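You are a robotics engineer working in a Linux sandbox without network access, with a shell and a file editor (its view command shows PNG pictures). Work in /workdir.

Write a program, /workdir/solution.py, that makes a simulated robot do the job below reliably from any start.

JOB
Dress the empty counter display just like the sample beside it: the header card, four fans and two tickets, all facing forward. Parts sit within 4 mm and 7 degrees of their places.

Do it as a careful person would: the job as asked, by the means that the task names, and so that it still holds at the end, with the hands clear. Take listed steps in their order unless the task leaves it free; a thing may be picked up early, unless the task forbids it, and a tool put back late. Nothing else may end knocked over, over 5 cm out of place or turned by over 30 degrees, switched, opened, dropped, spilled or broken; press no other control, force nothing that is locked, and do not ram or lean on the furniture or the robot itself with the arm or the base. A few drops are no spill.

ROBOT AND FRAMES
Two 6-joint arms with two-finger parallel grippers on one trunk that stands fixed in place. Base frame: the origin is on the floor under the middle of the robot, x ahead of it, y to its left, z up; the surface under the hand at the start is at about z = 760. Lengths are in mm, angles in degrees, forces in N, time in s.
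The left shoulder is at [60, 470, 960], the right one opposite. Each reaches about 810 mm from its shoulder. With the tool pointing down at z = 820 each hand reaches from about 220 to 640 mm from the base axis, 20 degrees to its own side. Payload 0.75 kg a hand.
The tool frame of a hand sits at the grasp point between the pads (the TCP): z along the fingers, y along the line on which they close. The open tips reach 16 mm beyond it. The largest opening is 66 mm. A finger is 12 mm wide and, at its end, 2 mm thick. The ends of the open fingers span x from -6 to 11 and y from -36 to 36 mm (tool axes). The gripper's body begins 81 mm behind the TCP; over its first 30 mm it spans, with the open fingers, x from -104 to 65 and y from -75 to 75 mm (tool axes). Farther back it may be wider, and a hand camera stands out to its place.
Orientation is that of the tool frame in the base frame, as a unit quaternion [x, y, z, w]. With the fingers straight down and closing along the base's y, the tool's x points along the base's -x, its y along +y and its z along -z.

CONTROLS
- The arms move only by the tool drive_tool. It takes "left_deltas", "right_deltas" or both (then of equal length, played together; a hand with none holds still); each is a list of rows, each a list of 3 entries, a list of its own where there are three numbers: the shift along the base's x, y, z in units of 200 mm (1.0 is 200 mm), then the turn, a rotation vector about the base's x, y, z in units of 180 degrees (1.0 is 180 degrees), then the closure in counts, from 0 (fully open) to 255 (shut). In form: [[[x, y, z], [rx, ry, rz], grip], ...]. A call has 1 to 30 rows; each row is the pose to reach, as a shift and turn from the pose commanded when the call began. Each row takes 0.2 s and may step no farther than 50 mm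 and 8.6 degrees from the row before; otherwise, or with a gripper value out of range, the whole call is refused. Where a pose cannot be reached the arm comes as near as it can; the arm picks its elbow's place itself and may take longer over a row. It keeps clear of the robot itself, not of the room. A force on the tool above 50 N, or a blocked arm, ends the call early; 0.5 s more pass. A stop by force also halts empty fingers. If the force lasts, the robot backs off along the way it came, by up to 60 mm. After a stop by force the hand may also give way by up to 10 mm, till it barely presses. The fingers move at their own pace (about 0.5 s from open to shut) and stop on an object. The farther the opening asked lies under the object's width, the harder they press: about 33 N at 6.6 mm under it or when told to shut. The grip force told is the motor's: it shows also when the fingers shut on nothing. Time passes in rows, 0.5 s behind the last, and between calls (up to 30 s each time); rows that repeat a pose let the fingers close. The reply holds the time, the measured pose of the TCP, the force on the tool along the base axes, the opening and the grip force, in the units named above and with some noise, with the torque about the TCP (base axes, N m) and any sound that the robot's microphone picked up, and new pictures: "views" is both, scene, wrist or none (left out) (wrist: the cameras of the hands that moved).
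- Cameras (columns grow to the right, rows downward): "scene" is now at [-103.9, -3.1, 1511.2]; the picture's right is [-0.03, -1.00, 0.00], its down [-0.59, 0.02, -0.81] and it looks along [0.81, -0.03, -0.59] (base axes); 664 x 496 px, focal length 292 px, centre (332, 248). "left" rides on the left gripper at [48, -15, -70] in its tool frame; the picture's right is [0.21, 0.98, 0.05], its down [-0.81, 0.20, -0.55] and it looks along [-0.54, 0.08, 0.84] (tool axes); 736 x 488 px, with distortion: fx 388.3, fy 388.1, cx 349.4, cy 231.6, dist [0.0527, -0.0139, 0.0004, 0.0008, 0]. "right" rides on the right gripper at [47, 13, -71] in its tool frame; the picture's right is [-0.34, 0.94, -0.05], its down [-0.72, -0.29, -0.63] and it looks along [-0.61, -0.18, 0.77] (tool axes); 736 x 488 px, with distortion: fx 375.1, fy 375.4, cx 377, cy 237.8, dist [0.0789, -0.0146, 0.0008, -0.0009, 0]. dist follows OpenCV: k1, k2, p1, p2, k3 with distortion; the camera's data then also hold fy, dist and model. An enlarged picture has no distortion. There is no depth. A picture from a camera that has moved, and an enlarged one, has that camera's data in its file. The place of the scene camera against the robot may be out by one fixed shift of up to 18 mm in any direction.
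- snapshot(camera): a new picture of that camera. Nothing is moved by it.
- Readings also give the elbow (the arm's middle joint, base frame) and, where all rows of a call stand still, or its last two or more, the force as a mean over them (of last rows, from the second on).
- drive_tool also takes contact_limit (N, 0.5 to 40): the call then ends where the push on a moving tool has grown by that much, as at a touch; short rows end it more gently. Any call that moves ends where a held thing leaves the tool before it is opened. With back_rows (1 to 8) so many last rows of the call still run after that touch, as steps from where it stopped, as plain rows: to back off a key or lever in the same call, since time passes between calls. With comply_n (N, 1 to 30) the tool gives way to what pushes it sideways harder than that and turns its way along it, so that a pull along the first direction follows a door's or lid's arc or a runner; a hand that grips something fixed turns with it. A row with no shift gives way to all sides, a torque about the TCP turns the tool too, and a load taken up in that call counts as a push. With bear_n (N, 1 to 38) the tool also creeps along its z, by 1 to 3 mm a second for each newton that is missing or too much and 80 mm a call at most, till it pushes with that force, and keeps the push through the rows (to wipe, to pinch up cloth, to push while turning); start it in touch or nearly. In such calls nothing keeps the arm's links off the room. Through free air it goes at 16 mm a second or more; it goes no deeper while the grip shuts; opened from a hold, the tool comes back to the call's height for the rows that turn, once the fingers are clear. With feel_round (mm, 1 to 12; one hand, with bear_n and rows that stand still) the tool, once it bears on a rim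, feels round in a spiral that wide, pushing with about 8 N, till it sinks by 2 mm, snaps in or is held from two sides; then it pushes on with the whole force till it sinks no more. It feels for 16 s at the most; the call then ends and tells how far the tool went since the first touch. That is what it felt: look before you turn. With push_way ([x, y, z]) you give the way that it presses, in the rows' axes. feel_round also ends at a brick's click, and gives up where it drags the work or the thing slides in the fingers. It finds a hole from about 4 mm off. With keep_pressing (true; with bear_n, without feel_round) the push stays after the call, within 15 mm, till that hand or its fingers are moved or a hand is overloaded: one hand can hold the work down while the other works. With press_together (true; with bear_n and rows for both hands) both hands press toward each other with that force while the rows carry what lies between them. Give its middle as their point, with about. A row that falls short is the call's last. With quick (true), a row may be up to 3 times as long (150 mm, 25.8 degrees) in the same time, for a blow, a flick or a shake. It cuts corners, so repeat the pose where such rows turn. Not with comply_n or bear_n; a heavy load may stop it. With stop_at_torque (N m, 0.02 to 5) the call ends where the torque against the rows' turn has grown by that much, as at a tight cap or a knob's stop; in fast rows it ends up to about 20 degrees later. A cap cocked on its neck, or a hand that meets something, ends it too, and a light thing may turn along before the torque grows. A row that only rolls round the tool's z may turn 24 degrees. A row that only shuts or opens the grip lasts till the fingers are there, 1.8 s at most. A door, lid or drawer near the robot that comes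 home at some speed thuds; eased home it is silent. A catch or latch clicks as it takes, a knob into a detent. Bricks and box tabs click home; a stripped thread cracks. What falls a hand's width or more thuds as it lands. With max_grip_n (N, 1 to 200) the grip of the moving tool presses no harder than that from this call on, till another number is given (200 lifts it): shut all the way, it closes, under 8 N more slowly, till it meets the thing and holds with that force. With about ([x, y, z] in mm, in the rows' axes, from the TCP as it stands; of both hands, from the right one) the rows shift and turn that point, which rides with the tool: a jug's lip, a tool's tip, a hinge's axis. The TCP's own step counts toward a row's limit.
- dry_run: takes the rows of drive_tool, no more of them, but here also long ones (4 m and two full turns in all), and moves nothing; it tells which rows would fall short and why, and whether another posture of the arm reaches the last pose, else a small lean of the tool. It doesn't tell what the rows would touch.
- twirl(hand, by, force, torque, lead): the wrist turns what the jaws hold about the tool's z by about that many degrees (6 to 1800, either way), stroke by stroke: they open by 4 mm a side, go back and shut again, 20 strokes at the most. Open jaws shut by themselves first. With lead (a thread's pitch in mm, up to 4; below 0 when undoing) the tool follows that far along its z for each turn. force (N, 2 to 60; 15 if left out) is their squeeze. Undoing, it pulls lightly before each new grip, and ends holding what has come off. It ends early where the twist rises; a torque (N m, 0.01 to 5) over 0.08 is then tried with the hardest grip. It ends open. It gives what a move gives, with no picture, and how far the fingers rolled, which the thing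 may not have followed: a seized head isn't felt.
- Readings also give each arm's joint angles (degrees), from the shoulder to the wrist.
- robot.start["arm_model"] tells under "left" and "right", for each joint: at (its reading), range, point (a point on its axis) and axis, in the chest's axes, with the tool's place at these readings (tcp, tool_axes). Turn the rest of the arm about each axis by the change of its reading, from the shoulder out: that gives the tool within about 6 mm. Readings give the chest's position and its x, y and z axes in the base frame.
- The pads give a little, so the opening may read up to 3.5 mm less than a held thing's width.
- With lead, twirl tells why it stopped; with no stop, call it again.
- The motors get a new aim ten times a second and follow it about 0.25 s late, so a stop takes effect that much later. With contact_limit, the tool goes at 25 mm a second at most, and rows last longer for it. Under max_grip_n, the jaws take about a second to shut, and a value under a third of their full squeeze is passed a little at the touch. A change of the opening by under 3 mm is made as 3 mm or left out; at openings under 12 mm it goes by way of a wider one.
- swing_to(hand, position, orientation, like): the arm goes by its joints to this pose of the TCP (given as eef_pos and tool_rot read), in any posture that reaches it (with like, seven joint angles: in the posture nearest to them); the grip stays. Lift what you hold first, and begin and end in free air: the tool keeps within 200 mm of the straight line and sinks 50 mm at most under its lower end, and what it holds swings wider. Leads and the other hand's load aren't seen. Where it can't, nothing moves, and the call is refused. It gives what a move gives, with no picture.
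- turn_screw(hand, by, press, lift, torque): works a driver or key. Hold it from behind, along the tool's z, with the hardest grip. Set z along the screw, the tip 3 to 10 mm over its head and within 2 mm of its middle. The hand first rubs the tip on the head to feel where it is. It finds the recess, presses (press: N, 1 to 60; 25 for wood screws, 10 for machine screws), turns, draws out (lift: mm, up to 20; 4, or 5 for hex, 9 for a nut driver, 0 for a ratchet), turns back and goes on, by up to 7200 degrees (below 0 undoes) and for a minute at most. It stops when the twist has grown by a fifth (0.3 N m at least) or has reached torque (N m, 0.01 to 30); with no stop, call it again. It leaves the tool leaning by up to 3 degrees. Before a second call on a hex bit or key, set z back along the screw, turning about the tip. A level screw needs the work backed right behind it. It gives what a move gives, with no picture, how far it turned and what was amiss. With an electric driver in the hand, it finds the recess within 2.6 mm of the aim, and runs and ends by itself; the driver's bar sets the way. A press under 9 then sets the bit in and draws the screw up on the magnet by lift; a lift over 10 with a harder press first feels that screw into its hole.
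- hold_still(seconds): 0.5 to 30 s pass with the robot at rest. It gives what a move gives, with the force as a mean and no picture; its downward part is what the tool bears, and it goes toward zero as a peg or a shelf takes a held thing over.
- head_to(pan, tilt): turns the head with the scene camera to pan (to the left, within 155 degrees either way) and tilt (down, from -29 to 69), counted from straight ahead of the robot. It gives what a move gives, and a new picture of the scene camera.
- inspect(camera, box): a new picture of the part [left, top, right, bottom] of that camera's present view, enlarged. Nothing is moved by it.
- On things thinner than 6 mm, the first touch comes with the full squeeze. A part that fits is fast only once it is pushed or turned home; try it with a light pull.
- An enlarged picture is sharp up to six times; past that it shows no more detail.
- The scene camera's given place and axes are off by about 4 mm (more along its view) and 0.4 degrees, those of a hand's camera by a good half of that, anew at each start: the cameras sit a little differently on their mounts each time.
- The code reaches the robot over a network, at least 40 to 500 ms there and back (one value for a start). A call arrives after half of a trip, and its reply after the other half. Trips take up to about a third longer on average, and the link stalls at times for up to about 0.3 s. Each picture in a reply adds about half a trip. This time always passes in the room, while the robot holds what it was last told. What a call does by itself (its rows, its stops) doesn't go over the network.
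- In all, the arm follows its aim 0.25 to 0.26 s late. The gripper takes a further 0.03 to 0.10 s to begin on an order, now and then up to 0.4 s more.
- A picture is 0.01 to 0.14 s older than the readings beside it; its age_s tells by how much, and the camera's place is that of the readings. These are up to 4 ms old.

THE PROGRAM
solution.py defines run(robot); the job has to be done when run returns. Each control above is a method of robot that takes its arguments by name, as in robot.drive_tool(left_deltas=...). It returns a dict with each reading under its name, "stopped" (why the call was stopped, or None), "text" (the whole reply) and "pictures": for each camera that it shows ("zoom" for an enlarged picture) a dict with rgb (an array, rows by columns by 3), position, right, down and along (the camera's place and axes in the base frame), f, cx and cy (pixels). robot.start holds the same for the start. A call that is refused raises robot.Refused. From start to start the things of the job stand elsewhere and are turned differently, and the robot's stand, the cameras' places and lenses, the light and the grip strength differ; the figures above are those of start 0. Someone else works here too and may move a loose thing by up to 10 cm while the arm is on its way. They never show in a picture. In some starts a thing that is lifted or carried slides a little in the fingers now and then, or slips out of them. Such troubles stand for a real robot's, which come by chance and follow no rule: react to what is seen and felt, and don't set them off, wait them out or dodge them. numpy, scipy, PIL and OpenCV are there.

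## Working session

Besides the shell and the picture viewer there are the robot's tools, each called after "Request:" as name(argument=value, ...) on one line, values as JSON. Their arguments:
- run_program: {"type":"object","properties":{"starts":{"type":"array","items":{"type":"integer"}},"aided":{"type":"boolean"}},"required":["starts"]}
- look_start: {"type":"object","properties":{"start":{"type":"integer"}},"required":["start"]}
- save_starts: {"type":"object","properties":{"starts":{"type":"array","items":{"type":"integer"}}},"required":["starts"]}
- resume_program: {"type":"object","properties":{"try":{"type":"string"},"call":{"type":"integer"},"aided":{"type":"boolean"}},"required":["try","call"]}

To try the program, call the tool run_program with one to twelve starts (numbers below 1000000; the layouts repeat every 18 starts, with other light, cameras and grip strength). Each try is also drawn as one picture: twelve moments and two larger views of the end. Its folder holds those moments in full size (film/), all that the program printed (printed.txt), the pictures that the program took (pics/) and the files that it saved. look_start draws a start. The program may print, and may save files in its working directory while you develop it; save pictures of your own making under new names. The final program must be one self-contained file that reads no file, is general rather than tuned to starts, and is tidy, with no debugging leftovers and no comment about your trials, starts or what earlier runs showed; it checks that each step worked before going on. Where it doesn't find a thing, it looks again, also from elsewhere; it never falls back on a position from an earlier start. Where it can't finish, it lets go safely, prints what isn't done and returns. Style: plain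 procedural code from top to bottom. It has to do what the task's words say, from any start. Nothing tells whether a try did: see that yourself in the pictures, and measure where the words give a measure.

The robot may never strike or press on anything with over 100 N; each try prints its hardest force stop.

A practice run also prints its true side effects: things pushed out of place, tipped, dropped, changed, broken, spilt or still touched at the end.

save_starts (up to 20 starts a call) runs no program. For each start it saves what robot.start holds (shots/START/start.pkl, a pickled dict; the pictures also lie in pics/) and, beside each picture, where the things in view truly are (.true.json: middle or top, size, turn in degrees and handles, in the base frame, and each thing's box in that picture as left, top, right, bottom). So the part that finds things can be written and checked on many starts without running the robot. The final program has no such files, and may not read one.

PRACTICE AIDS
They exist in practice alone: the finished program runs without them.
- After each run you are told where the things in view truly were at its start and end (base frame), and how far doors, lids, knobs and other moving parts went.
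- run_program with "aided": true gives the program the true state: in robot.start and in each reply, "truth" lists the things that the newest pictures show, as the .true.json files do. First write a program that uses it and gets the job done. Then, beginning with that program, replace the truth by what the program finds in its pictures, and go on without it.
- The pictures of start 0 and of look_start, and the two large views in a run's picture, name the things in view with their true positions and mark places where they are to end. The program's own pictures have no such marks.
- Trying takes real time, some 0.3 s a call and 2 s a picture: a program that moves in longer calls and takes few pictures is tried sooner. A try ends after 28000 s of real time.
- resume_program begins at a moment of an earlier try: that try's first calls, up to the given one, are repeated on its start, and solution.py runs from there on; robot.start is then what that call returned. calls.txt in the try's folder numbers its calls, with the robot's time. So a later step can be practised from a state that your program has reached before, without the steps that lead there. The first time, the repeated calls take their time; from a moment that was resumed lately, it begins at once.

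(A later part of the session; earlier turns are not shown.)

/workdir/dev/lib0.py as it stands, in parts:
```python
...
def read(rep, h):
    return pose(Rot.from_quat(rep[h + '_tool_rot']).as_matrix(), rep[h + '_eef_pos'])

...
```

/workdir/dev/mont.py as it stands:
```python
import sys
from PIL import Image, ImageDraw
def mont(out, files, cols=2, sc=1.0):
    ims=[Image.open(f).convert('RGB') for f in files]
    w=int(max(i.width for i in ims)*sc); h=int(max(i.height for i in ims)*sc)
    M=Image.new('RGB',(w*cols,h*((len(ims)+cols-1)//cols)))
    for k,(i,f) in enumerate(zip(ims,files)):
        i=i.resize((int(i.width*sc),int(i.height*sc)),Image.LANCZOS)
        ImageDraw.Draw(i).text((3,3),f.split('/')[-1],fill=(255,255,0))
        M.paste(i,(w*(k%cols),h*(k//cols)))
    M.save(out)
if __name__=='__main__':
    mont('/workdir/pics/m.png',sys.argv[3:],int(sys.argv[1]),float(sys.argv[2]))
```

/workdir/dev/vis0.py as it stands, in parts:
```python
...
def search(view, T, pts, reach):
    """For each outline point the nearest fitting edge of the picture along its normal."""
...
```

View /workdir/pics/m.png

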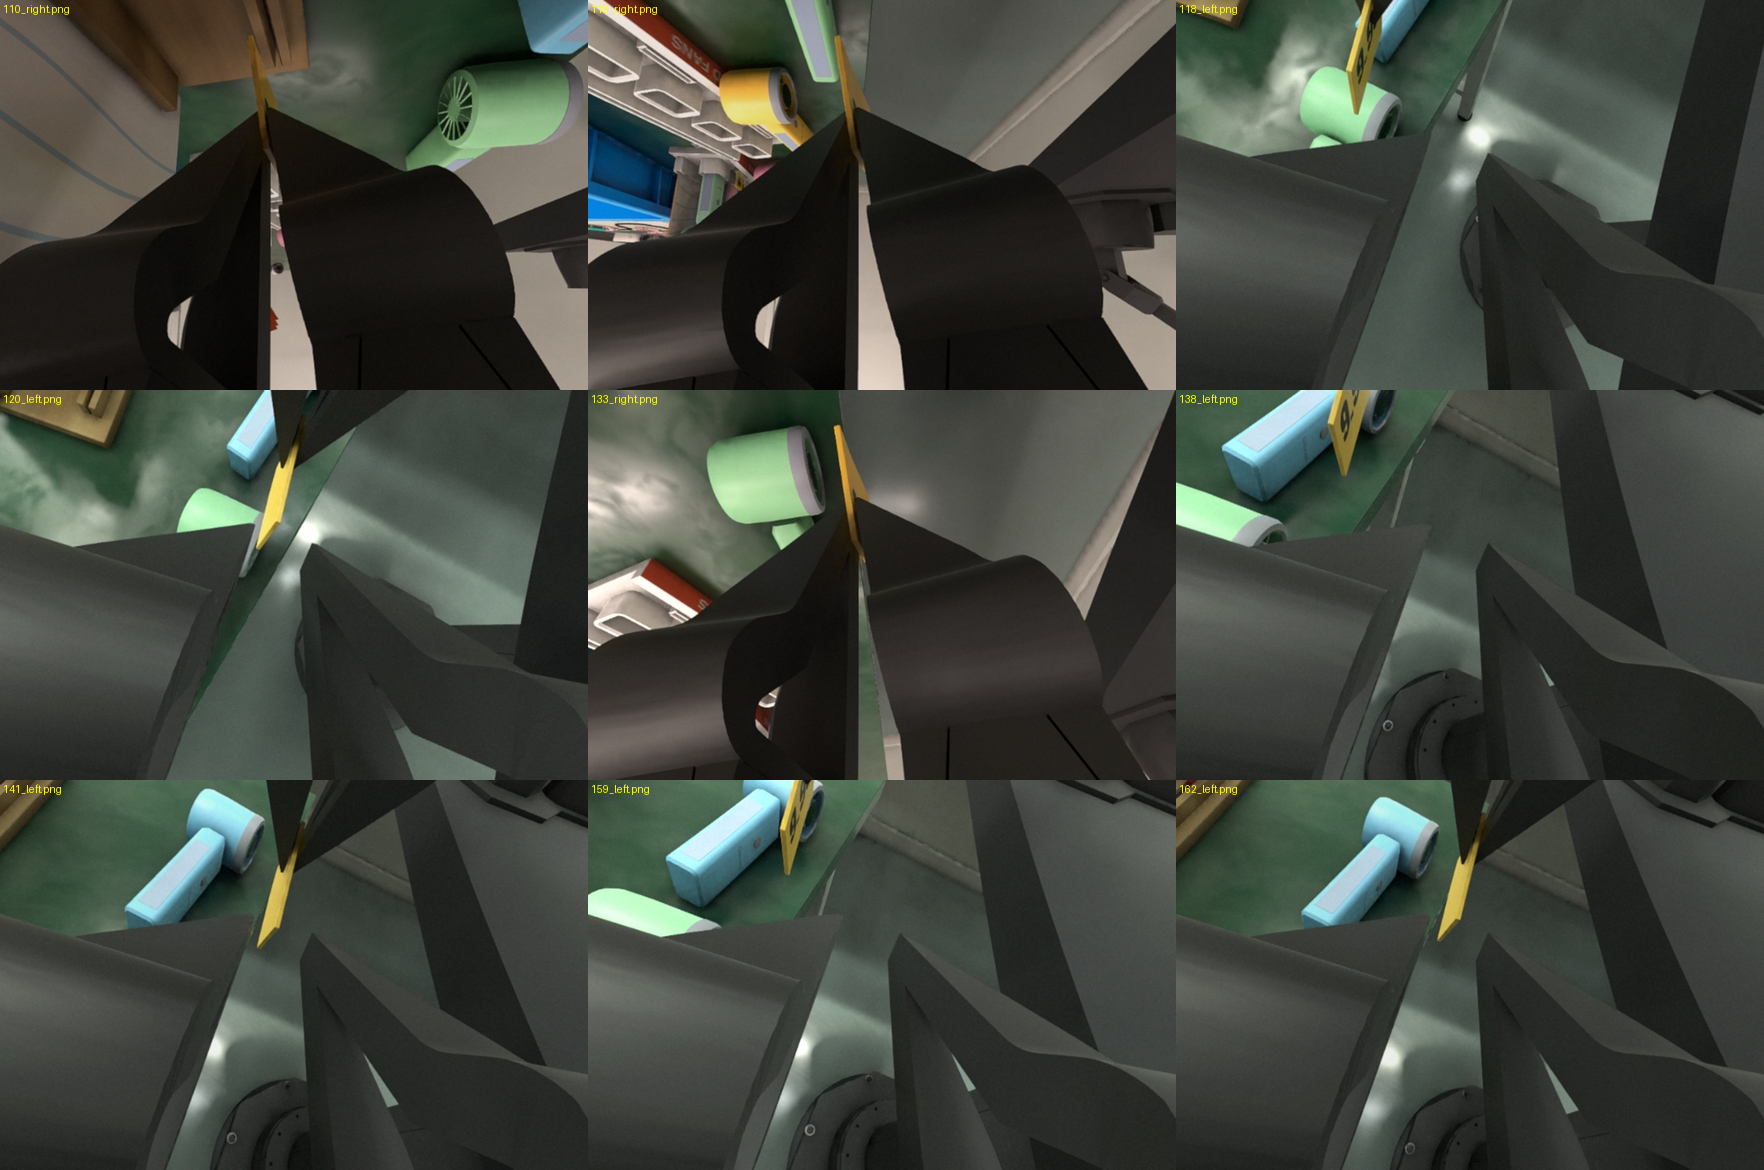

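```bash
cd /workdir && export OMP_NUM_THREADS=1 OPENBLAS_NUM_THREADS=1 && a=runs/039_start2021/pics; b=runs/039_start11107/pics; c=runs/039_start5047/pics; python3 dev/mont.py 3 0.7 $a/441_left.png $a/461_left.png $a/468_left.png $b/405_right.png $b/426_right.png $b/435_right.png $c/250_left.png $c/258_left.png $c/272_left.png; python3 - <<'EOF'
import glob,re,numpy as np
first,second=[],[]
for f in sorted(glob.glob('/workdir/runs/03[0178]_*/dbg.txt')):
    L=open(f).read().split('\n'); prev=-9
    for i,l in enumerate(L):
        m=re.search(r'#(\d+)\s+fit [lr]/t\d ([\d.]+)\((\d+)\) \| t\d ([\d.]+)$',l)
        if m:
            (second if i-prev<=2 else first).append((float(m[4]),float(m[2]),int(m[3]),f[14:-8],m[1],L[i+1][19:80])); prev=i
for n,a in (('first',first),('second',second)):
    print(n,len(a),np.quantile([x[0] for x in a],[0,.05,.25,.5,1]))
    for x in sorted(a)[:6]: print('  ',x)
EOF
```

```text
first 57 [0.07  0.594 0.9   0.96  1.   ]
   (0.07, 0.08, 49, '030_start247', '49', 'SETBACK the ticket 2 is not where it was')
   (0.11, 0.12, 100, '030_start247', '59', 'SETBACK the ticket 2 is not where it was')
   (0.45, 0.67, 63, '030_start222', '37', 'before [-13.03  36.9  -10.01  -3.53  -1.41  -2.16]')
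   (0.63, 0.68, 38, '030_start260', '41', 'before [  6.56 -41.17  -9.59   0.87   0.73  -0.89]')
   (0.66, 0.73, 60, '038_start361', '33', 'before [  8.95 -36.45 -12.32   0.86   0.8   -0.62]')
   (0.69, 0.77, 74, '038_start370', '33', 'before [  5.32 -31.79 -19.65   0.41  -0.27  -0.13]')
second 56 [0.45  0.615 0.795 0.91  1.   ]
   (0.45, 0.47, 38, '031_start284', '30', 'before [ 0.23  3.19  1.03  0.14 -0.02  0.22]')
   (0.57, 0.66, 41, '030_start260', '42', 'before [ 0.72 -1.27  0.92 -0.    0.37  0.2 ]')
   (0.6, 0.71, 62, '038_start366', '39', 'before [ 0.64  1.68 -0.16 -0.2  -0.12  0.14]')
   (0.62, 0.68, 53, '038_start375', '22', 'before [2.15 0.42 0.36 0.58 0.09 0.25]')
   (0.63, 0.65, 57, '031_start275', '42', 'before [-1.18 -0.37  1.98 -0.14 -0.1  -0.14]')
   (0.64, 0.64, 42, '037_start356', '30', 'before [-2.42  0.04  0.37  0.02 -0.27 -0.14]')
```

View /workdir/pics/m.png

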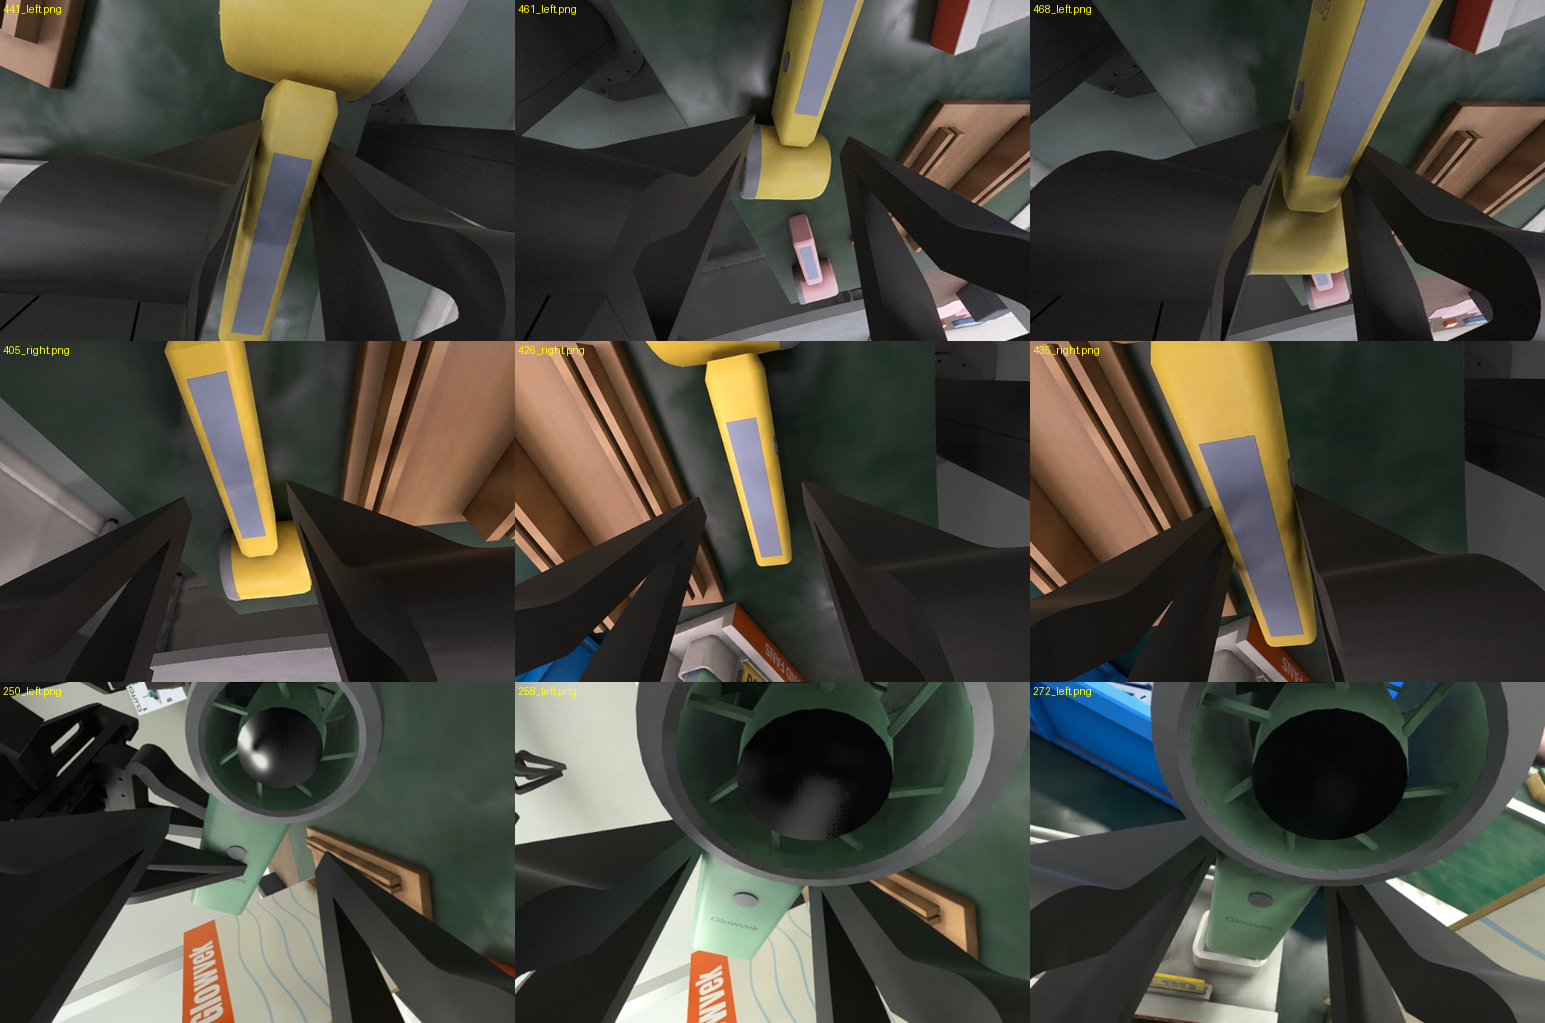

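```bash
cd /workdir && cmp solution.py runs/039_start12114/solution.py && echo "identical to the tested file" && python3 -c "import solution; print(callable(solution.run))" && grep -c -E "truth|open\(|pickle|log\(|keep\(" solution.py; wc -l solution.py; tail -qn1 runs/039_*/printed.txt | sort | uniq -c
```

```text
identical to the tested file
True
0
1910 solution.py
     12 The display is dressed.
```

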